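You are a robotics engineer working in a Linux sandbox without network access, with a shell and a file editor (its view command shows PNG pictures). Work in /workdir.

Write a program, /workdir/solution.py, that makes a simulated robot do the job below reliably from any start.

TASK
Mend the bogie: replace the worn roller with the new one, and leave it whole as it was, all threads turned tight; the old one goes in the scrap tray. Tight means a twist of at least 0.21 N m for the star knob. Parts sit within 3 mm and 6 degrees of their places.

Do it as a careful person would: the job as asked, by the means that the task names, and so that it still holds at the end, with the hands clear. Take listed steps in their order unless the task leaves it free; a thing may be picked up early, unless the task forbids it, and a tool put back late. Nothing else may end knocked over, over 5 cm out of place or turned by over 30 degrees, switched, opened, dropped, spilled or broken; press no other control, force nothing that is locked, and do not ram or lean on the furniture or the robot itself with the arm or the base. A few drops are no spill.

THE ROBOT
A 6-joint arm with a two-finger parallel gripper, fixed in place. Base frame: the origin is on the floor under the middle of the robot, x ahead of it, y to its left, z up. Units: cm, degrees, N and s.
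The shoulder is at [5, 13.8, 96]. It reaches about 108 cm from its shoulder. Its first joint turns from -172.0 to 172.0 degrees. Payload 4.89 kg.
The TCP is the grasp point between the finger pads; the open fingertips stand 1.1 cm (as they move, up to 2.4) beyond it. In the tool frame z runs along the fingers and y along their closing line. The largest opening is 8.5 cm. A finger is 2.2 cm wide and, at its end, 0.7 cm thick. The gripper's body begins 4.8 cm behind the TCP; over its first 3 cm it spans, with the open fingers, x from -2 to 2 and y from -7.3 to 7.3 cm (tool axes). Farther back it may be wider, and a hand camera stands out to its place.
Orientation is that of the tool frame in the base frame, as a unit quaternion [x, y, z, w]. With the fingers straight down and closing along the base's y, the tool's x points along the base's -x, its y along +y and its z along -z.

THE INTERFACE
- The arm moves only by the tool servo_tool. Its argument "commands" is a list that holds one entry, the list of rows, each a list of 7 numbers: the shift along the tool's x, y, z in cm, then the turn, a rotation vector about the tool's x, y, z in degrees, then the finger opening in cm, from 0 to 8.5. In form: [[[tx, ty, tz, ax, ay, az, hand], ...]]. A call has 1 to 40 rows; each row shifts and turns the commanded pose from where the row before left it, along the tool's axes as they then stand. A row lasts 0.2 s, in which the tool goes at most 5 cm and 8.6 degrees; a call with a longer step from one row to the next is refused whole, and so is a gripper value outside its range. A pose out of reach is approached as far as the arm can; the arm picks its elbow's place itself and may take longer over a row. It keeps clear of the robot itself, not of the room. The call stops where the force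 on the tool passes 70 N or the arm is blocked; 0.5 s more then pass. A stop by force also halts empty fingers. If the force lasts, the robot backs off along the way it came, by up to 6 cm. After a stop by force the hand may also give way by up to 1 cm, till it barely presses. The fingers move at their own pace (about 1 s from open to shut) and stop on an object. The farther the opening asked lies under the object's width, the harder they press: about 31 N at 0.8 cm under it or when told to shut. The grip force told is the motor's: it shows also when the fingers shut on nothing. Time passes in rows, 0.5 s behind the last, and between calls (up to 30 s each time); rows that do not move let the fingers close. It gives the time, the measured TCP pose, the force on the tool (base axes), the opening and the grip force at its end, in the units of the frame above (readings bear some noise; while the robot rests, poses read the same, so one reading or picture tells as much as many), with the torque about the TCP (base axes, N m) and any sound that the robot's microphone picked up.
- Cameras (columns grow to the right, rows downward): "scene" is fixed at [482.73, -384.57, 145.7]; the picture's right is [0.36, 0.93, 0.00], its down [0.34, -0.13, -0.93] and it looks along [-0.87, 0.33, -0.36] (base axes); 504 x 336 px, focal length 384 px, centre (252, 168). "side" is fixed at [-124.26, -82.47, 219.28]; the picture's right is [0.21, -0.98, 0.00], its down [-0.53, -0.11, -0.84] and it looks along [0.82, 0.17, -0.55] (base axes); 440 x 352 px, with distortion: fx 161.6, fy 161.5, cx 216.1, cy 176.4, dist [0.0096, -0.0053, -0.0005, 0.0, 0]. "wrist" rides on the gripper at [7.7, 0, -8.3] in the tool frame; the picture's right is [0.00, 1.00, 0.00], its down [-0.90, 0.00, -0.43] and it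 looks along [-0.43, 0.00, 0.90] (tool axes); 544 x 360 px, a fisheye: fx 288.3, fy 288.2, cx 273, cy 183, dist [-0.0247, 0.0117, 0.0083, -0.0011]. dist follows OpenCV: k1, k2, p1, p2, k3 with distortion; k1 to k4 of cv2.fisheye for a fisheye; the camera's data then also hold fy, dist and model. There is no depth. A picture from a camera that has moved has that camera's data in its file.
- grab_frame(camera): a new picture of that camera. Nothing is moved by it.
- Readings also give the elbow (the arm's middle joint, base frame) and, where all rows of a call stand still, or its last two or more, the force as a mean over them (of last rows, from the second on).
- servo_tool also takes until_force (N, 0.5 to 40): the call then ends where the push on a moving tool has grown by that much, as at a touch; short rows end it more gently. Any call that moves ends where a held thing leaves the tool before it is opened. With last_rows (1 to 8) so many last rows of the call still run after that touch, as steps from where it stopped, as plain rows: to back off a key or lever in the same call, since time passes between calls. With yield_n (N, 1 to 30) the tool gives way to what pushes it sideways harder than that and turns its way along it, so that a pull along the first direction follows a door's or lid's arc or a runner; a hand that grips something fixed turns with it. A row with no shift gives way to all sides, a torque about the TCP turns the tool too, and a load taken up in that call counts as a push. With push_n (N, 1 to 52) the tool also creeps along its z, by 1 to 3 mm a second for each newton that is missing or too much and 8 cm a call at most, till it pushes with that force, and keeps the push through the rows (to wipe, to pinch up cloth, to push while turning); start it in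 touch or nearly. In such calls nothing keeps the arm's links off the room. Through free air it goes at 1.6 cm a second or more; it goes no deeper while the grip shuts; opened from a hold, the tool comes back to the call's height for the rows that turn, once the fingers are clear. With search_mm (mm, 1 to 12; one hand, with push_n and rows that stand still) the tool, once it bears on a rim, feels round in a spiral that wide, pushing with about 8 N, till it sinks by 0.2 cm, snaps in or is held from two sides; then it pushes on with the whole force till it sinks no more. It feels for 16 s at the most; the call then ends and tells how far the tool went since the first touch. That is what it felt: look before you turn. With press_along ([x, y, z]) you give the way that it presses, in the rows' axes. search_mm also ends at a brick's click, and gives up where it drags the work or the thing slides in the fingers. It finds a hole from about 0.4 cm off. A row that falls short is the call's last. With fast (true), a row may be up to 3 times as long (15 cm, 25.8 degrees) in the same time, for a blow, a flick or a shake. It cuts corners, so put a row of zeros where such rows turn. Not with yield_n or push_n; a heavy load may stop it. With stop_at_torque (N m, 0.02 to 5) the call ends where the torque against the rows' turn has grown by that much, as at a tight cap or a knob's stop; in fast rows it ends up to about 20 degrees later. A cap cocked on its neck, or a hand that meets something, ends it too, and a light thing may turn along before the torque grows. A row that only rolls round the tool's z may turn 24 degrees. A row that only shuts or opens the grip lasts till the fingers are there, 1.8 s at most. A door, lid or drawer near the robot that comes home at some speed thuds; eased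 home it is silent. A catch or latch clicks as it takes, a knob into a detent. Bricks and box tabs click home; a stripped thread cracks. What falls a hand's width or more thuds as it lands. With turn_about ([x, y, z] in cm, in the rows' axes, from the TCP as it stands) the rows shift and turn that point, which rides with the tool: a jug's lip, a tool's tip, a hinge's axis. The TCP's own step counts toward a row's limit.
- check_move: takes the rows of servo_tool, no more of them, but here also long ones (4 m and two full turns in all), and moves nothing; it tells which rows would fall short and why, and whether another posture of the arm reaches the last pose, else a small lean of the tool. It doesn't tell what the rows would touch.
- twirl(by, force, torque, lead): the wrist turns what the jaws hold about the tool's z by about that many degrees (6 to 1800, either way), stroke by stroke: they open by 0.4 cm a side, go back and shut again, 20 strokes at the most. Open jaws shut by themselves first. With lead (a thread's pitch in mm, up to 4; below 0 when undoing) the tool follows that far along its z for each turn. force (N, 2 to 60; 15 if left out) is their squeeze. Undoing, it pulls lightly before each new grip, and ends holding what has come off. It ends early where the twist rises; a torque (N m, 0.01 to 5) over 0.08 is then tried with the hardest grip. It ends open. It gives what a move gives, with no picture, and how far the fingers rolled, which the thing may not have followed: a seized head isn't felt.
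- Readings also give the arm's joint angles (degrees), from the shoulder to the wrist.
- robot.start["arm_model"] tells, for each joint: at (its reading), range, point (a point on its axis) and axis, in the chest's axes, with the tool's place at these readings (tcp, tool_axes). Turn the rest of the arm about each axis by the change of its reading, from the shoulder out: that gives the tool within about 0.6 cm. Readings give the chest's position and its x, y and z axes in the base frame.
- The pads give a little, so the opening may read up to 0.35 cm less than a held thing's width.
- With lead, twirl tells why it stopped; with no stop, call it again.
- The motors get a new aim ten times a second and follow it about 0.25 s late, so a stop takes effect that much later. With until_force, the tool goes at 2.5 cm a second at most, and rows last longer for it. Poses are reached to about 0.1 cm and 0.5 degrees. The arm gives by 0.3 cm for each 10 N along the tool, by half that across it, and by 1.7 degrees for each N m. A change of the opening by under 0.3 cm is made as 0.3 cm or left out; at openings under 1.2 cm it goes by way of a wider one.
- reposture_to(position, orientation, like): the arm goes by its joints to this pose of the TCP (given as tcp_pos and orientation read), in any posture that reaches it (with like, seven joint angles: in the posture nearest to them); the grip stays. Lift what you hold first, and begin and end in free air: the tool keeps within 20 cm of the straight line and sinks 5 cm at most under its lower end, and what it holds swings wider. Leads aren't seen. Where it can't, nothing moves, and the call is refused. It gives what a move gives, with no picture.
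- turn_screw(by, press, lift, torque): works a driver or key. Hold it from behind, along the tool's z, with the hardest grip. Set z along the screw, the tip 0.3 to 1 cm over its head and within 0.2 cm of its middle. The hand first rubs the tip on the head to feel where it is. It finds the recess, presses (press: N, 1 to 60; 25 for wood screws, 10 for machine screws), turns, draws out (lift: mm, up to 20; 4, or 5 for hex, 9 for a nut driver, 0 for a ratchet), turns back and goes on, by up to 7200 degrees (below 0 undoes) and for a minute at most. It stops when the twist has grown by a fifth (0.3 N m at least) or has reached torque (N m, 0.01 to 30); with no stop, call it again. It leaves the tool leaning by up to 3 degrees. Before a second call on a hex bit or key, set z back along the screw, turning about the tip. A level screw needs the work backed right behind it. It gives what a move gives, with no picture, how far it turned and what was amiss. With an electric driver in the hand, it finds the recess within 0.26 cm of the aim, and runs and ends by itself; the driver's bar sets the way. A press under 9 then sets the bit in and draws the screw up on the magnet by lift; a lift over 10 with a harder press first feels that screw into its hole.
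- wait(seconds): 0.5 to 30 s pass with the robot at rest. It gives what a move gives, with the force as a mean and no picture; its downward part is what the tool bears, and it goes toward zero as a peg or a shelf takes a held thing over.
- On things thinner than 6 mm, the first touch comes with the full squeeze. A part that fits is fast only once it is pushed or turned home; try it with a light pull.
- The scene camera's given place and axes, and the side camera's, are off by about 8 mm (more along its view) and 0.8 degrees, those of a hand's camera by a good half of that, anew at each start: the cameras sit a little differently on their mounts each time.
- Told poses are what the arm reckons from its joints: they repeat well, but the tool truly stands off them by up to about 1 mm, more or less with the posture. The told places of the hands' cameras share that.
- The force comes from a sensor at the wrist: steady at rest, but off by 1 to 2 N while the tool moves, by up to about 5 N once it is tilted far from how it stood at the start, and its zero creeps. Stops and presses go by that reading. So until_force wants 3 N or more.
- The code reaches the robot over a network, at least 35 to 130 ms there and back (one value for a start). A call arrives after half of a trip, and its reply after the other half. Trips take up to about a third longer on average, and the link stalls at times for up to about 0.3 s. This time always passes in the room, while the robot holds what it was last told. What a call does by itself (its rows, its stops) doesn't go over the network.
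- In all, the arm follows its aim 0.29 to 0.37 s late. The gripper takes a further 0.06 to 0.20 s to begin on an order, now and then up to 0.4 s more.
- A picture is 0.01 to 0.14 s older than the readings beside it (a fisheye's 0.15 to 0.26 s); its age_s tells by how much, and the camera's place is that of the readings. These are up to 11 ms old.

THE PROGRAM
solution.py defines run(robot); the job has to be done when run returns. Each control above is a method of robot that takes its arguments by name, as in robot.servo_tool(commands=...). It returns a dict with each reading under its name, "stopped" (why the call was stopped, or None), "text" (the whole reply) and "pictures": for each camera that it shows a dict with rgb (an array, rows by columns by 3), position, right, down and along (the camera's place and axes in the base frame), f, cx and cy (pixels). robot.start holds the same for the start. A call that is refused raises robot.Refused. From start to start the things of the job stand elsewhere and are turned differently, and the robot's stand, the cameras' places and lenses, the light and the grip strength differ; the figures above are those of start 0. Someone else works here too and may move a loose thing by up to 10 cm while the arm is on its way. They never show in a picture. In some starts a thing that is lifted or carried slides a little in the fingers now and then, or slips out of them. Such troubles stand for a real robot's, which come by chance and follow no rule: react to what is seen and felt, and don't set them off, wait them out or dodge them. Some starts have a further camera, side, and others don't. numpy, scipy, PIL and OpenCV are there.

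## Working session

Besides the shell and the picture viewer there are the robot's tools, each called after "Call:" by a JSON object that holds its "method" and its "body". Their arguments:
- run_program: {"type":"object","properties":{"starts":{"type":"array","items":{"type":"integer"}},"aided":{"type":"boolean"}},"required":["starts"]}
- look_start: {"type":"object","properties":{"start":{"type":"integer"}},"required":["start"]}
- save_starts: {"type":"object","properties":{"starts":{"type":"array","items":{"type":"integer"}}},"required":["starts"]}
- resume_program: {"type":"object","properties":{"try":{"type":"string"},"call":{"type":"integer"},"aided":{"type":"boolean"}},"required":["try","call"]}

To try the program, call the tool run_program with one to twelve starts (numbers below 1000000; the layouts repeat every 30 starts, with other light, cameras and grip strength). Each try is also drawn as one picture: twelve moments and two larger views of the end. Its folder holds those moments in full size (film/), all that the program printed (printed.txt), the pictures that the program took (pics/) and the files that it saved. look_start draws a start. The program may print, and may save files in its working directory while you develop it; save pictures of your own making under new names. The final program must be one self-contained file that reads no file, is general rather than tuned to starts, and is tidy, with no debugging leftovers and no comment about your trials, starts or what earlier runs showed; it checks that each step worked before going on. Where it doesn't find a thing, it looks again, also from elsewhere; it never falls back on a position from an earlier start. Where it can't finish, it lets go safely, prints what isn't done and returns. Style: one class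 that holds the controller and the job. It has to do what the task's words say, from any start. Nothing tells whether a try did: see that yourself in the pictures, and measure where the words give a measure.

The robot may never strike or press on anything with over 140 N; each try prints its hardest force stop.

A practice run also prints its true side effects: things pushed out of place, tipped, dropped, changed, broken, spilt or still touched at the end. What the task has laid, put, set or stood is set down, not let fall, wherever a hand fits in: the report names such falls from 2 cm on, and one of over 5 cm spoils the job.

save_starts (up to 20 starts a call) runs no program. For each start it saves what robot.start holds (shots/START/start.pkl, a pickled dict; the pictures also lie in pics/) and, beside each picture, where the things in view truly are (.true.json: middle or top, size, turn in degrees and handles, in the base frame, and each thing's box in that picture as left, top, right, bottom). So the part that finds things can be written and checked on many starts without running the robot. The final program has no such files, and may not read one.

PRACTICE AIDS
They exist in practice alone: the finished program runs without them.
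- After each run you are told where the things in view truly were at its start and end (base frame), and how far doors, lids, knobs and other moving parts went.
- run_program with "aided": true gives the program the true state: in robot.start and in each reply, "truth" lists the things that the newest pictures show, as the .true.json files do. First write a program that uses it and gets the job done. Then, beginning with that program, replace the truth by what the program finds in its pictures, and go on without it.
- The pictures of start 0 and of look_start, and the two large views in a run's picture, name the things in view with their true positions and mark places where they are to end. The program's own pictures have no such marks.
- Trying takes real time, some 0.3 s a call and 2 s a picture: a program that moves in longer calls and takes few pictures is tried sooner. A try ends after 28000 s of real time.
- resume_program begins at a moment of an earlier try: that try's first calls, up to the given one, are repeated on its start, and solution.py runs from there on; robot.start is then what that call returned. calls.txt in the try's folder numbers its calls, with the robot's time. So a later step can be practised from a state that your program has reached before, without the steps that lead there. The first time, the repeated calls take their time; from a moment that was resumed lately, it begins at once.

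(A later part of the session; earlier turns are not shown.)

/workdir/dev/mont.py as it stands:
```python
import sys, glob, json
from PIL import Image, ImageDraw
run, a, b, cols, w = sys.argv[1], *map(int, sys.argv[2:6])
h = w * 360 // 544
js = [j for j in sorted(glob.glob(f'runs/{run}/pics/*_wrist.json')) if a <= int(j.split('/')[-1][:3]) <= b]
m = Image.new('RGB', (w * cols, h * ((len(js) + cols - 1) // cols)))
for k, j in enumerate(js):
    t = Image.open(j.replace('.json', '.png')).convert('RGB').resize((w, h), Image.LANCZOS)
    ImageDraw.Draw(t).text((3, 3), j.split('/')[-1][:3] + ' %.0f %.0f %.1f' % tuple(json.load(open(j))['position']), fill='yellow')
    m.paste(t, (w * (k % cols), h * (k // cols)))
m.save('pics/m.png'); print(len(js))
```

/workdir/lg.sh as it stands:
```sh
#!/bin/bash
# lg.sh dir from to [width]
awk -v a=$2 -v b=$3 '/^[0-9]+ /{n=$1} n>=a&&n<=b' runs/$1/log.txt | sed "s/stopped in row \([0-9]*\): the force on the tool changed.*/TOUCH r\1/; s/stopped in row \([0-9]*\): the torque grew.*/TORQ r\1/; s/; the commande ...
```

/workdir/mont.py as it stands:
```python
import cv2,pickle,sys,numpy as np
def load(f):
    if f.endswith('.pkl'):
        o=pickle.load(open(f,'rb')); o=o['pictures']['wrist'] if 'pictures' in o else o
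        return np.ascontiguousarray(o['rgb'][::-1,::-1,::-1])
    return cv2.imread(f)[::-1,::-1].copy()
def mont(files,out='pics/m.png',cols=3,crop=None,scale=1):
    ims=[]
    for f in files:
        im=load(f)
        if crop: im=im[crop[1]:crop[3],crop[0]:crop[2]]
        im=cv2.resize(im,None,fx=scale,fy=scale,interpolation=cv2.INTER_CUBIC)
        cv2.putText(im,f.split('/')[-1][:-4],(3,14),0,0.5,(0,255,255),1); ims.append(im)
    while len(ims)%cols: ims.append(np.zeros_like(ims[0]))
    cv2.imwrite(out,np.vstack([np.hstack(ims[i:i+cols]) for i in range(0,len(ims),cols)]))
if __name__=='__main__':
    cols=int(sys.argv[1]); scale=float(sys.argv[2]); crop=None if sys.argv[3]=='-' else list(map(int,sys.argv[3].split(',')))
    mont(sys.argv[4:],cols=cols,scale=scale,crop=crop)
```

```bash
cd /workdir && ./lg.sh 048_start130 1 70 230 | grep -v "sights_round\|held: slide" | cut -c1-210 | head -110; python3 dev/mont.py 048_start130 0 300 5 300
```

```text
1 t 270.2 go<travel<find<scrap  p [65.38,58.07,101.07] tilt [-0.4,0.1] j6 -6.7 F [-0.3,0.5,-0.6] Tz 0.0 gap 5.92 gf 0.1  
2 PIC v001 look<find<scrap
      truth bronze spacer [50.4,56.5,75.7] y-58 t0; worn roller [75.9,64.3,75.9] y14 t180; scrap tray [73.0,62.3,75.6] y4 t0
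      spot tray 0.91 [73.209,62.234,74.087] 5
3 t 273.6 go<travel<locate<scrap  p [65.59,57.87,89.05] tilt [0.4,-0.3] j6 -77.7 F [0.2,0.5,0.2] Tz 0.03 gap 7.24 gf 0.0  
4 PIC v002 look<locate<scrap
      truth bronze spacer [50.4,56.5,75.7] y-58 t0; worn roller [75.9,64.3,75.9] y14 t180; scrap tray [73.0,62.3,75.6] y4 t0
      spot worn roller 0.92 [75.764,64.565,74.087] 0
      fit sight at [75.977,64.657,74.087] moved [0.221,-0.073,0.0] turn [0.0,0.0,0.0] share 1.00
5 t 276.5 go<travel<locate<scrap  p [76.02,64.63,89.06] tilt [11.8,10.6] j6 -4.5 F [0.4,-0.3,-0.3] Tz 0.05 gap 7.24 gf 0.1  
6 PIC v003 look<locate<scrap
      truth worn roller [75.9,64.3,75.9] y14 t180; scrap tray [73.0,62.3,75.6] y4 t0
      spot worn roller 0.93 [75.977,64.657,74.087] 0
      fit sight at [76.086,64.545,74.087] moved [0.007,-0.156,0.0] turn [0.0,0.0,0.0] share 0.96
7 t 278.2 go<reach_for<reach_for_loose<scrap  p [75.98,64.53,89.1] tilt [11.6,11.0] j6 0.0 F [-0.2,-0.4,-0.1] Tz 0.05 gap 7.24 gf 0.2  
8 t 284.0 feel<reach_for<reach_for_loose<scrap {uf: 5} p [76.21,64.55,78.49] tilt [11.5,11.2] j6 -0.2 F [0.4,-1.3,1.6] Tz 0.07 gap 7.24 gf 0.1 TOUCH r26
9 t 285.4 go<rise<travel<drag  p [76.09,64.65,89.03] tilt [11.5,10.7] j6 -0.6 F [-0.2,-0.2,-0.5] Tz 0.03 gap 7.24 gf 0.0  
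10 t 287.8 go<travel<drag<reach_for_loose  p [75.76,64.18,89.07] tilt [11.0,9.9] j6 -10.7 F [0.8,0.2,-0.7] Tz 0.05 gap 1.5 gf 0.1  
11 t 292.5 feel<drag<reach_for_loose<scrap {uf: 5} p [75.78,64.18,80.06] tilt [11.0,10.0] j6 -10.6 F [0.4,-0.1,0.9] Tz 0.04 gap 1.5 gf 0.0 TOUCH r20
12 t 295.9 drag<reach_for_loose<scrap {'push_n': 7} p [73.84,62.28,80.05] tilt [11.2,10.3] j6 -10.9 F [1.9,1.1,10.6] Tz 0.03 gap 1.57 gf 0.5  
PRINT worn roller: the fingers met something on the way down
13 t 297.6 grip<let_go  p [73.83,62.26,80.06] tilt [11.1,10.4] j6 -10.9 F [1.0,0.0,-0.4] Tz 0.05 gap 3.04 gf 0.1  
14 t 298.8 go<rise<let_go  p [73.75,62.34,88.46] tilt [6.0,4.8] j6 -10.7 F [0.0,-0.5,-0.5] Tz 0.01 gap 3.04 gf 0.1  
15 t 299.7 go<rise<travel<find  p [73.78,62.3,89.09] tilt [5.6,5.4] j6 -10.9 F [0.6,0.0,-0.3] Tz 0.01 gap 3.04 gf 0.0  
16 t 301.5 go<travel<find<scrap  p [70.06,59.59,101.01] tilt [3.8,3.5] j6 -6.7 F [0.2,0.1,-0.7] Tz 0.02 gap 3.04 gf 0.1  
17 PIC v004 look<find<scrap
      truth worn roller [73.9,62.5,75.9] y14 t180; scrap tray [73.0,62.3,75.6] y4 t0
      spot tray 0.95 [73.209,62.234,74.087] 5
      truth worn roller [73.9,62.5,75.9] y14 t180; scrap tray [73.0,62.3,75.6] y4 t0
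      truth worn roller [73.9,62.5,75.9] y14 t180; scrap tray [73.0,62.3,75.6] y4 t0
      truth worn roller [73.9,62.5,75.9] y14 t180; scrap tray [73.0,62.3,75.6] y4 t0
      pose worn roller 0.35 [73.7,62.3,76.2] tilt 74
      truth worn roller [73.9,62.5,75.9] y14 t180; scrap tray [73.0,62.3,75.6] y4 t0
      truth bronze spacer [50.4,56.5,75.7] y-58 t0; worn roller [73.9,62.5,75.9] y14 t180; scrap tray [73.0,62.3,75.6] y4 t0
      truth worn roller [73.9,62.5,75.9] y14 t180; scrap tray [73.0,62.3,75.6] y4 t0
      pose worn roller 0.44 [74.04,62.62,76.02] tilt 2
      truth worn roller [73.9,62.5,75.9] y14 t180; scrap tray [73.0,62.3,75.6] y4 t0
      truth worn roller [73.9,62.5,75.9] y14 t180; scrap tray [73.0,62.3,75.6] y4 t0
      truth worn roller [73.9,62.5,75.9] y14 t180; scrap tray [73.0,62.3,75.6] y4 t0
      pose worn roller 0.52 [73.96,62.59,75.99] tilt 1
36 t 344.0 go<travel<over_free_place<rescue  p [55.58,45.1,89.04] tilt [-0.1,0.3] j6 90.8 F [0.2,0.3,-0.7] Tz 0.04 gap 8.5 gf 0.1  
37 PIC v014 look<over_free_place<rescue<retrieve
      truth bronze spacer [50.4,56.5,75.7] y-58 t0; bronze spacer [46.0,40.5,74.5] y-68 t0; star knob [40.0,46.4,74.8] y68 t0
38 t 346.7 go<travel<rescue<retrieve  p [74.01,62.53,89.1] tilt [6.3,5.7] j6 159.8 F [-0.1,-0.4,-0.7] Tz 0.04 gap 8.5 gf 0.1  
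39 t 348.9 go<reach_for<reach_for_loose<rescue  p [73.9,62.56,89.03] tilt [6.4,6.1] j6 159.8 F [0.3,-0.3,-0.1] Tz 0.04 gap 7.24 gf 0.1  
40 t 354.9 feel<reach_for<reach_for_loose<rescue {uf: 5} p [74.18,62.64,76.91] tilt [6.4,6.1] j6 159.8 F [0.1,-0.4,-0.3] Tz 0.04 gap 7.24 gf 0.1  
41 t 356.9 grip<rescue<retrieve<scrap  p [74.15,62.64,76.94] tilt [6.7,6.1] j6 159.8 F [0.3,-0.6,0.4] Tz 0.05 gap 5.53 gf 32.0  
42 t 361.8 feel<draw_off<rescue<retrieve {uf: 9} p [74.37,62.64,87.13] tilt [6.8,6.2] j6 159.7 F [0.0,0.0,-2.3] Tz 0.0 gap 5.42 gf 30.5  
43 t 365.2 go<travel<lower<rescue  p [57.01,42.45,80.31] tilt [-0.4,-0.0] j6 88.2 F [0.1,0.0,-1.2] Tz 0.02 gap 5.42 gf 30.1  
44 t 367.1 feel<lower<rescue<retrieve {uf: 5} p [57.01,42.45,77.75] tilt [-0.4,-0.0] j6 88.2 F [-0.2,0.1,-1.6] Tz 0.03 gap 5.42 gf 29.8  
45 t 369.2 feel<lower<rescue<retrieve {uf: 4} p [57.0,42.44,76.99] tilt [-0.4,-0.0] j6 88.2 F [-0.2,0.1,-1.6] Tz 0.02 gap 5.42 gf 30.0 TOUCH r7
46 t 370.6 grip<release<rescue<retrieve  p [57.0,42.44,77.0] tilt [-0.3,-0.1] j6 88.2 F [-0.2,0.1,0.3] Tz 0.03 gap 7.07 gf 0.1  
      pose worn roller 0.87 [57.38,42.05,75.57] tilt 1
54 t 389.5 go<reach_for<reach_for_loose<scrap  p [57.41,42.13,92.04] tilt [0.3,-0.4] j6 -109.7 F [0.5,0.2,-0.7] Tz 0.01 gap 7.24 gf 0.0  
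55 t 396.7 feel<reach_for<reach_for_loose<scrap {uf: 5} p [57.37,41.95,76.52] tilt [0.2,-0.2] j6 -109.9 F [-0.2,0.9,-0.5] Tz 0.03 gap 7.24 gf 0.0  
56 t 398.2 grip<close_on<scrap  p [57.36,41.95,76.53] tilt [0.2,-0.2] j6 -109.9 F [-0.2,0.7,-0.3] Tz 0.03 gap 5.42 gf 31.8  
57 PIC v018 look<note_hold<close_on<scrap
      truth bronze spacer [46.0,40.5,74.5] y-68 t0; worn roller [57.3,41.9,75.5] y85 t180
      fit note_hold at [57.375,41.981,74.087] moved [0.01,-0.033,0.0] turn [0.0,0.0,0.0] share 0.72
      hold [-0.021,-0.034,2.443] seen [-0.191,-0.034,-0.342]
58 t 401.4 go<travel<find<scrap  p [70.22,59.7,89.98] tilt [-0.1,0.1] j6 -6.6 F [-0.1,-0.2,-1.8] Tz 0.01 gap 5.42 gf 31.6  
59 PIC v019 look<find<scrap
      truth worn roller [70.3,59.7,88.9] y-12 t180; scrap tray [73.0,62.3,75.6] y4 t0
      spot tray 0.79 [72.809,62.234,74.087] 5
60 t 404.3 go<travel<lower<scrap  p [71.69,60.89,80.57] tilt [0.1,-0.1] j6 -60.4 F [0.0,0.6,-1.8] Tz 0.03 gap 5.42 gf 31.8  
61 t 406.0 feel<lower<scrap {uf: 5} p [71.71,60.9,78.17] tilt [0.2,-0.1] j6 -60.4 F [-0.4,0.7,-1.4] Tz 0.03 gap 5.42 gf 31.2  
62 t 408.8 feel<lower<scrap {uf: 4} p [71.71,60.84,76.94] tilt [0.1,-0.1] j6 -60.4 F [-0.1,1.1,0.0] Tz 0.04 gap 5.42 gf 32.0 TOUCH r11
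63 t 410.2 grip<release<scrap  p [71.71,60.84,76.95] tilt [0.1,-0.1] j6 -60.4 F [-0.3,0.6,0.1] Tz 0.04 gap 7.07 gf 0.1  
64 t 411.6 go<rise<travel<find  p [71.74,60.88,89.08] tilt [1.2,1.2] j6 -60.5 F [-0.1,0.4,-1.2] Tz 0.01 gap 7.07 gf 0.1  
65 t 413.4 go<travel<find<scrap  p [69.81,59.64,101.09] tilt [3.2,3.0] j6 -6.8 F [0.1,0.4,-1.2] Tz 0.01 gap 7.07 gf 0.1  
66 PIC v020 look<find<scrap
      truth worn roller [71.7,60.9,75.9] y42 t180; scrap tray [73.0,62.3,75.6] y4 t0
      spot tray 0.95 [73.209,62.234,74.087] 5
      spot worn roller 0.96 [71.846,60.96,74.087] 0
      fit sight at [71.877,61.073,74.087] moved [0.11,-0.04,0.0] turn [0.0,0.0,0.0] share 1.00
67 t 415.1 go<withdraw  p [69.85,59.62,111.08] tilt [10.7,9.8] j6 -7.0 F [0.3,0.6,-1.3] Tz 0.02 gap 7.07 gf 0.0  
20
```

View /workdir/pics/m.png

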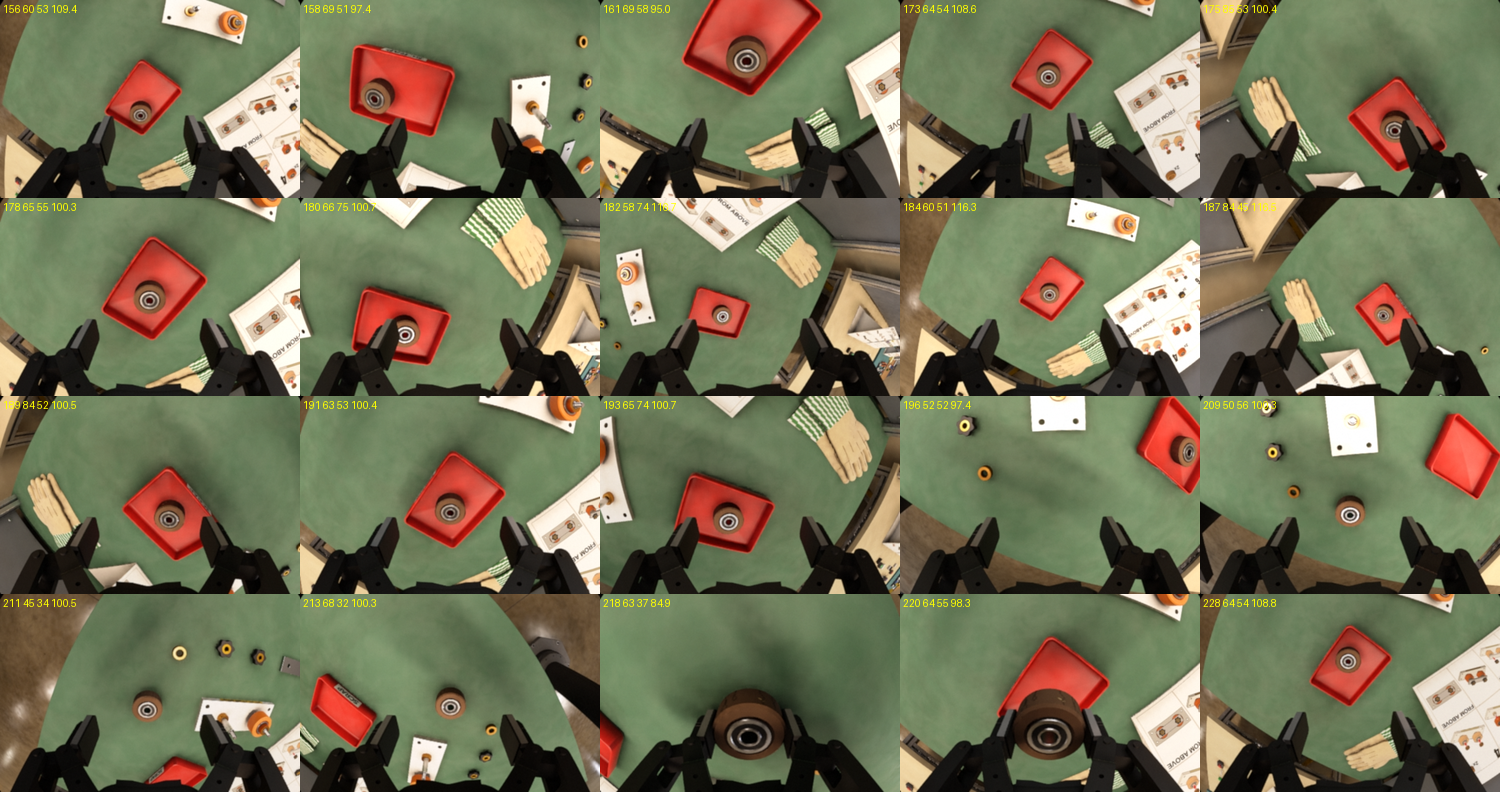

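```bash
cd /workdir && cp main.py dev/main_v8.py && cp main.py solution.py
```

```text
(no output)
```

Call:
{"method": "run_program", "body": {"starts": [166,167,168,169,170,171,172,175,180,185,190,215]}}

```text
start 166: the program ran to its end; ended at 591 s after 242 calls; force stops 0; side effects: none; picture: runs/049_start166/film.png
truly, at the start (base frame, cm): bogie base middle [48.8, 69.2, 78.1], turned 28.0 degrees; roller middle [44.8, 67.1, 77.8], turned 28.0 degrees; roller middle [39.4, 55.9, 75.5], turned 60.0 degrees; worn roller middle [52.9, 71.4, 77.8], turned 28.0 degrees; scrap top [70.0, 62.2, 74.4], turned 3.0 degrees
truly, at the end (base frame, cm): bogie base middle [48.8, 69.3, 78.1], turned 28.0 degrees; roller middle [44.7, 67.2, 77.8], turned 28.0 degrees; roller middle [52.9, 71.5, 77.8], turned -59.0 degrees; bridge plate middle [48.8, 69.3, 80.9], turned 28.0 degrees; star knob middle [44.7, 67.2, 82.1], turned -34.0 degrees; star knob middle [52.8, 71.4, 82.1], turned -30.0 degrees; leaflet middle [47.1, 96.4, 87.3], turned 1.0 degrees; scrap tray middle [70.0, 62.2, 75.6], turned 3.0 degrees
new roller: the fingers did not close on it
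second knob: turned with 0.34 N m
first knob: turned with 0.33 N m
The bogie is mended.

start 167: the program ran to its end; ended at 605 s after 245 calls; force stops 0; side effects: none; picture: runs/049_start167/film.png
truly, at the start (base frame, cm): bogie base middle [27.8, 64.8, 78.1], turned -46.0 degrees; roller middle [5.1, 68.9, 75.5], turned -28.0 degrees; bridge plate middle [27.8, 64.8, 80.9], turned -46.0 degrees; star knob middle [31.0, 61.5, 82.1], turned -46.0 degrees; worn roller middle [31.0, 61.5, 77.8], turned -46.0 degrees; scrap top [55.0, 67.2, 74.4], turned 3.0 degrees
truly, at the end (base frame, cm): bogie base middle [27.8, 64.8, 78.1], turned -46.0 degrees; roller middle [24.6, 68.1, 77.8], turned -46.0 degrees; roller middle [31.0, 61.5, 77.8], turned 57.0 degrees; bridge plate middle [27.7, 64.8, 80.9], turned -46.0 degrees; star knob middle [24.6, 68.1, 82.1], turned -86.0 degrees; star knob middle [31.0, 61.5, 82.1], turned 145.0 degrees; worn roller middle [55.1, 66.8, 75.9], turned -90.0 degrees; leaflet middle [13.5, 94.2, 87.3], turned 6.0 degrees; scrap tray middle [55.0, 67.2, 75.6], turned 3.0 degrees
plate: the fingers did not close on it
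second knob: turned with 0.37 N m
first knob: turned with 0.36 N m
The bogie is mended.

start 168: the program ran to its end; ended at 596 s after 252 calls; force stops 0; side effects: none; picture: runs/049_start168/film.png
truly, at the start (base frame, cm): bogie base middle [26.2, 44.4, 78.1], turned -22.0 degrees; roller middle [22.0, 46.1, 77.8], turned -22.0 degrees; roller middle [7.8, 60.3, 75.5], turned 44.0 degrees; bridge plate middle [26.2, 44.4, 80.9], turned -22.0 degrees; star knob middle [22.0, 46.1, 82.1], turned -22.0 degrees; star knob middle [30.5, 42.7, 82.1], turned -22.0 degrees; worn roller middle [30.5, 42.7, 77.8], turned -22.0 degrees; scrap top [60.0, 57.2, 74.4], turned 3.0 degrees; leaflet middle [34.3, 84.1, 87.3], turned -15.0 degrees
truly, at the end (base frame, cm): bogie base middle [26.1, 44.4, 78.1], turned -21.0 degrees; roller middle [21.8, 46.1, 77.8], turned -21.0 degrees; roller middle [30.4, 42.8, 77.8], turned 159.0 degrees; bridge plate middle [26.1, 44.4, 80.9], turned -22.0 degrees; star knob middle [21.8, 46.1, 82.1], turned -74.0 degrees; star knob middle [30.4, 42.7, 82.1], turned -31.0 degrees; worn roller middle [63.2, 57.4, 75.9], turned -158.0 degrees; scrap top [63.5, 57.5, 74.4], turned 16.0 degrees; leaflet middle [34.3, 84.1, 87.3], turned -15.0 degrees
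worn roller: it slipped out of the fingers
worn roller: the fingers did not close on it
second knob: turned with 0.32 N m
first knob: turned with 0.32 N m
The bogie is mended.

start 169: the program ran to its end; ended at 547 s after 224 calls; force stops 0; side effects: none; picture: runs/049_start169/film.png
truly, at the start (base frame, cm): bogie base middle [49.2, 48.1, 78.1], turned 7.0 degrees; roller middle [44.6, 47.5, 77.8], turned 7.0 degrees; roller middle [9.2, 68.0, 75.5], turned -114.0 degrees; bridge plate middle [49.2, 48.1, 80.9], turned 7.0 degrees; star knob middle [44.6, 47.5, 82.1], turned 7.0 degrees; star knob middle [53.8, 48.6, 82.1], turned 7.0 degrees; worn roller middle [53.8, 48.6, 77.8], turned 7.0 degrees; scrap top [70.0, 57.2, 74.4], turned 3.0 degrees
truly, at the end (base frame, cm): bogie base middle [49.2, 48.1, 78.1], turned 7.0 degrees; roller middle [44.6, 47.6, 77.8], turned 7.0 degrees; roller middle [53.8, 48.6, 77.8], turned 33.0 degrees; bridge plate middle [49.2, 48.1, 80.9], turned 7.0 degrees; star knob middle [44.6, 47.6, 82.1], turned -53.0 degrees; star knob middle [53.8, 48.6, 82.1], turned -49.0 degrees; scrap tray middle [70.0, 57.2, 75.6], turned 3.0 degrees; leaflet middle [52.0, 82.1, 87.3], turned 2.0 degrees
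second knob: turned with 0.37 N m
first knob: turned with 0.31 N m
The bogie is mended.

start 170: the program ran to its end; ended at 551 s after 227 calls; force stops 0; side effects: none; picture: runs/049_start170/film.png
truly, at the start (base frame, cm): bogie base middle [47.0, 55.0, 78.1], turned 51.0 degrees; roller middle [44.1, 51.4, 77.8], turned 51.0 degrees; roller middle [20.5, 60.8, 75.5], turned -38.0 degrees; bridge plate middle [47.0, 55.0, 80.9], turned 51.0 degrees; star knob middle [44.1, 51.4, 82.1], turned 51.0 degrees; star knob middle [49.9, 58.6, 82.1], turned 51.0 degrees; worn roller middle [49.9, 58.6, 77.8], turned 51.0 degrees; scrap tray middle [75.0, 62.2, 75.6], turned 3.0 degrees
truly, at the end (base frame, cm): bogie base middle [47.0, 54.9, 78.1], turned 50.0 degrees; roller middle [44.1, 51.4, 77.8], turned 51.0 degrees; roller middle [49.9, 58.5, 77.8], turned 160.0 degrees; bridge plate middle [47.0, 54.9, 80.9], turned 50.0 degrees; star knob middle [44.1, 51.4, 82.1], turned 9.0 degrees; star knob middle [49.9, 58.5, 82.1], turned -71.0 degrees; scrap tray middle [75.0, 62.2, 75.6], turned 3.0 degrees; leaflet middle [42.7, 91.8, 87.3], turned 14.0 degrees
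second knob: turned with 0.37 N m
first knob: turned with 0.32 N m
The bogie is mended.

start 171: the program ran to its end; ended at 562 s after 225 calls; force stops 0; side effects: none; picture: runs/049_start171/film.png
truly, at the start (base frame, cm): bogie base middle [47.1, 62.6, 78.1], turned 18.0 degrees; roller middle [42.7, 61.2, 77.8], turned 18.0 degrees; roller middle [19.4, 53.5, 75.5], turned -72.0 degrees; bridge plate middle [47.1, 62.6, 80.9], turned 18.0 degrees; star knob middle [42.7, 61.2, 82.1], turned 18.0 degrees; star knob middle [51.4, 64.0, 82.1], turned 18.0 degrees; worn roller middle [51.4, 64.0, 77.8], turned 18.0 degrees; scrap top [70.0, 62.2, 74.4], turned 3.0 degrees; leaflet middle [33.4, 86.1, 87.3], turned -5.0 degrees
truly, at the end (base frame, cm): bogie base middle [47.1, 62.6, 78.1], turned 18.0 degrees; roller middle [42.7, 61.1, 77.8], turned 18.0 degrees; roller middle [51.4, 64.1, 77.8], turned 84.0 degrees; bridge plate middle [47.1, 62.6, 80.9], turned 19.0 degrees; star knob middle [42.7, 61.2, 82.1], turned -43.0 degrees; star knob middle [51.5, 64.0, 82.1], turned -55.0 degrees; worn roller middle [68.8, 61.1, 75.9], turned -90.0 degrees; scrap top [70.0, 62.2, 74.4], turned 3.0 degrees; leaflet middle [33.4, 86.1, 87.3], turned -5.0 degrees; scrap tray middle [70.0, 62.2, 75.6], turned 3.0 degrees
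second knob: turned with 0.33 N m
first knob: turned with 0.31 N m
The bogie is mended.

start 172: the program ran to its end; ended at 550 s after 227 calls; force stops 0; side effects: none; picture: runs/049_start172/film.png
truly, at the start (base frame, cm): bogie base middle [43.3, 73.8, 78.1], turned -39.0 degrees; roller middle [39.7, 76.7, 77.8], turned -39.0 degrees; roller middle [46.9, 48.0, 75.5], turned -82.0 degrees; bridge plate middle [43.3, 73.8, 80.9], turned -39.0 degrees; star knob middle [46.9, 70.8, 82.1], turned -39.0 degrees; worn roller middle [46.9, 70.8, 77.8], turned -39.0 degrees; scrap top [70.0, 67.2, 74.4], turned 3.0 degrees
truly, at the end (base frame, cm): bogie base middle [43.3, 73.7, 78.1], turned -39.0 degrees; roller middle [39.7, 76.7, 77.8], turned -39.0 degrees; roller middle [46.8, 70.9, 77.8], turned 16.0 degrees; bridge plate middle [43.2, 73.8, 80.9], turned -39.0 degrees; star knob middle [39.7, 76.7, 82.1], turned -80.0 degrees; star knob middle [46.8, 70.8, 82.1], turned 143.0 degrees; worn roller middle [68.3, 65.8, 75.9], turned -90.0 degrees; scrap top [70.0, 67.2, 74.4], turned 3.0 degrees; leaflet middle [45.1, 98.9, 87.3], turned 0.0 degrees; scrap tray middle [70.0, 67.2, 75.6], turned 3.0 degrees
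second knob: turned with 0.40 N m
first knob: turned with 0.32 N m
The bogie is mended.

start 175: the program ran to its end; ended at 568 s after 226 calls; force stops 0; side effects: none; picture: runs/049_start175/film.png
truly, at the start (base frame, cm): bogie base middle [49.9, 62.2, 78.1], turned -33.0 degrees; bronze spacer middle [46.1, 64.7, 75.7], turned -33.0 degrees; roller middle [46.1, 64.7, 77.8], turned -33.0 degrees; bronze spacer middle [53.7, 59.6, 75.7], turned -33.0 degrees; bronze spacer middle [53.7, 59.6, 79.8], turned -33.0 degrees; roller middle [31.8, 62.3, 75.5], turned -73.0 degrees; bridge plate middle [49.9, 62.2, 80.9], turned -33.0 degrees; star knob middle [53.7, 59.6, 82.1], turned -33.0 degrees; worn roller middle [53.7, 59.6, 77.8], turned -33.0 degrees; scrap top [75.0, 57.2, 74.4], turned 3.0 degrees
truly, at the end (base frame, cm): bogie base middle [49.9, 62.0, 78.1], turned -33.0 degrees; roller middle [46.1, 64.5, 77.8], turned -33.0 degrees; roller middle [53.7, 59.5, 77.8], turned 36.0 degrees; bridge plate middle [49.9, 62.0, 80.9], turned -33.0 degrees; star knob middle [46.1, 64.5, 82.1], turned -117.0 degrees; star knob middle [53.8, 59.5, 82.1], turned -57.0 degrees; worn roller middle [73.8, 55.4, 75.9], turned -85.0 degrees; scrap top [75.0, 57.2, 74.4], turned 3.0 degrees; leaflet middle [50.3, 88.7, 87.3], turned -9.0 degrees; scrap tray middle [75.0, 57.2, 75.6], turned 3.0 degrees
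second knob: turned with 0.31 N m
first knob: turned with 0.34 N m
The bogie is mended.

start 180: the program ran to its end; ended at 559 s after 229 calls; force stops 0; side effects: none; picture: runs/049_start180/film.png
truly, at the start (base frame, cm): bogie base middle [36.3, 66.5, 78.1], turned 22.0 degrees; bronze spacer middle [32.0, 64.8, 79.8], turned 22.0 degrees; roller middle [32.0, 64.8, 77.8], turned 22.0 degrees; bronze spacer middle [40.6, 68.2, 79.8], turned 22.0 degrees; roller middle [14.7, 64.9, 75.5], turned 76.0 degrees; bridge plate middle [36.3, 66.5, 80.9], turned 22.0 degrees; star knob middle [32.0, 64.8, 82.1], turned 22.0 degrees; star knob middle [40.6, 68.2, 82.1], turned 22.0 degrees; worn roller middle [40.6, 68.2, 77.8], turned 22.0 degrees; scrap top [65.0, 72.2, 74.4], turned 3.0 degrees
truly, at the end (base frame, cm): bogie base middle [36.2, 66.5, 78.1], turned 22.0 degrees; roller middle [31.9, 64.8, 77.8], turned 22.0 degrees; roller middle [40.5, 68.2, 77.8], turned -131.0 degrees; bridge plate middle [36.2, 66.5, 80.9], turned 22.0 degrees; star knob middle [31.9, 64.8, 82.1], turned -39.0 degrees; star knob middle [40.5, 68.2, 82.1], turned -24.0 degrees; worn roller middle [63.8, 70.6, 75.9], turned -90.0 degrees; scrap top [65.0, 72.2, 74.4], turned 3.0 degrees; leaflet middle [37.4, 99.3, 87.3], turned -16.0 degrees; scrap tray middle [65.0, 72.2, 75.6], turned 3.0 degrees
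second knob: turned with 0.33 N m
first knob: turned with 0.31 N m
The bogie is mended.

start 185: the program ran to its end; ended at 573 s after 240 calls; force stops 0; side effects: none; picture: runs/049_start185/film.png
truly, at the start (base frame, cm): bogie base middle [18.7, 50.2, 78.1], turned -7.0 degrees; roller middle [14.1, 50.8, 77.8], turned -7.0 degrees; roller middle [0.8, 53.7, 75.5], turned 170.0 degrees; bridge plate middle [18.7, 50.2, 80.9], turned -7.0 degrees; star knob middle [14.1, 50.8, 82.1], turned -7.0 degrees; star knob middle [23.2, 49.7, 82.1], turned -7.0 degrees; worn roller middle [23.2, 49.7, 77.8], turned -7.0 degrees; scrap top [55.0, 57.2, 74.4], turned 3.0 degrees; scrap tray middle [55.0, 57.2, 75.6], turned 3.0 degrees
truly, at the end (base frame, cm): bogie base middle [18.7, 50.2, 78.1], turned -7.0 degrees; roller middle [14.1, 50.8, 77.8], turned -7.0 degrees; roller middle [23.2, 49.7, 77.8], turned -63.0 degrees; bridge plate middle [18.7, 50.3, 80.9], turned -7.0 degrees; star knob middle [14.1, 50.8, 82.1], turned -43.0 degrees; star knob middle [23.2, 49.7, 82.1], turned -33.0 degrees; worn roller middle [54.9, 57.2, 75.9], turned -15.0 degrees; scrap top [55.0, 57.2, 74.4], turned 3.0 degrees; leaflet middle [29.9, 84.3, 87.3], turned -15.0 degrees
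worn roller: it slipped out of the fingers
second knob: turned with 0.33 N m
first knob: turned with 0.43 N m
The bogie is mended.

start 190: the program ran to its end; ended at 548 s after 227 calls; force stops 0; side effects: none; picture: runs/049_start190/film.png
truly, at the start (base frame, cm): bogie base middle [48.0, 60.3, 78.1], turned -58.0 degrees; roller middle [45.6, 64.2, 77.8], turned -58.0 degrees; roller middle [15.1, 65.7, 75.5], turned -178.0 degrees; bridge plate middle [48.0, 60.3, 80.9], turned -58.0 degrees; star knob middle [50.4, 56.4, 82.1], turned -58.0 degrees; worn roller middle [50.4, 56.4, 77.8], turned -58.0 degrees; scrap top [70.0, 62.2, 74.4], turned 3.0 degrees
truly, at the end (base frame, cm): bogie base middle [48.0, 60.3, 78.1], turned -58.0 degrees; roller middle [45.6, 64.3, 77.8], turned -58.0 degrees; roller middle [50.4, 56.5, 77.8], turned -100.0 degrees; bridge plate middle [48.1, 60.3, 80.9], turned -59.0 degrees; star knob middle [45.6, 64.3, 82.1], turned -98.0 degrees; star knob middle [50.4, 56.4, 82.1], turned 129.0 degrees; worn roller middle [69.7, 61.9, 75.9], turned -90.0 degrees; scrap top [70.0, 62.2, 74.4], turned 3.0 degrees; leaflet middle [48.2, 92.6, 87.3], turned -12.0 degrees; scrap tray middle [70.0, 62.2, 75.6], turned 3.0 degrees
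second knob: turned with 0.33 N m
first knob: turned with 0.45 N m
The bogie is mended.

start 215: the program ran to its end; ended at 554 s after 228 calls; force stops 0; side effects: none; picture: runs/049_start215/film.png
truly, at the start (base frame, cm): bogie base middle [18.7, 50.2, 78.1], turned -7.0 degrees; roller middle [14.1, 50.8, 77.8], turned -7.0 degrees; roller middle [0.7, 53.7, 75.5], turned 170.0 degrees; bridge plate middle [18.7, 50.2, 80.9], turned -7.0 degrees; star knob middle [14.1, 50.8, 82.1], turned -7.0 degrees; star knob middle [23.2, 49.7, 82.1], turned -7.0 degrees; worn roller middle [23.2, 49.7, 77.8], turned -7.0 degrees; scrap top [55.0, 57.2, 74.4], turned 3.0 degrees
truly, at the end (base frame, cm): bogie base middle [18.7, 50.2, 78.1], turned -7.0 degrees; roller middle [14.1, 50.8, 77.8], turned -7.0 degrees; roller middle [23.3, 49.7, 77.8], turned -64.0 degrees; bridge plate middle [18.8, 50.3, 80.9], turned -7.0 degrees; star knob middle [14.1, 50.8, 82.1], turned -53.0 degrees; star knob middle [23.3, 49.7, 82.1], turned -28.0 degrees; worn roller middle [54.8, 57.0, 75.9], turned -90.0 degrees; scrap top [55.0, 57.2, 74.4], turned 3.0 degrees; leaflet middle [29.8, 84.3, 87.3], turned -15.0 degrees
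second knob: turned with 0.31 N m
first knob: turned with 0.40 N m
The bogie is mended.
```

```bash
cd /workdir && python3 dev/endcheck.py 049 && python3 dev/mont.py 049_start168 138 200 5 300; sed -n 108,150p runs/049_start168/calls.txt | tr '\n' ';'
```

```text
18
108 238.9 s servo_tool;109 240.2 s servo_tool;110 241.9 s servo_tool;111 243.4 s servo_tool;112 243.4 s grab_frame;113 246.3 s servo_tool;114 246.3 s grab_frame;115 250.6 s servo_tool;116 252.1 s servo_tool;117 252.2 s grab_frame;118 256.6 s servo_tool;119 258.6 s servo_tool;120 259.9 s servo_tool;121 261.6 s servo_tool;122 261.6 s grab_frame;123 264.7 s servo_tool;124 264.7 s grab_frame;125 266.3 s servo_tool;126 272.4 s servo_tool;127 273.6 s servo_tool;128 274.9 s servo_tool;129 276.2 s servo_tool;130 277.9 s servo_tool;131 277.9 s grab_frame;132 281.4 s servo_tool;133 281.4 s grab_frame;134 283.6 s servo_tool;135 283.7 s grab_frame;136 285.9 s servo_tool;137 285.9 s grab_frame;138 294.2 s servo_tool;139 294.3 s grab_frame;140 296.4 s servo_tool;141 296.5 s grab_frame;142 298.7 s servo_tool;143 298.7 s grab_frame;144 303.5 s servo_tool;145 310.8 s servo_tool;146 312.3 s servo_tool;147 312.3 s grab_frame;148 315.3 s servo_tool;149 315.4 s grab_frame;150 318.2 s servo_tool;
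```

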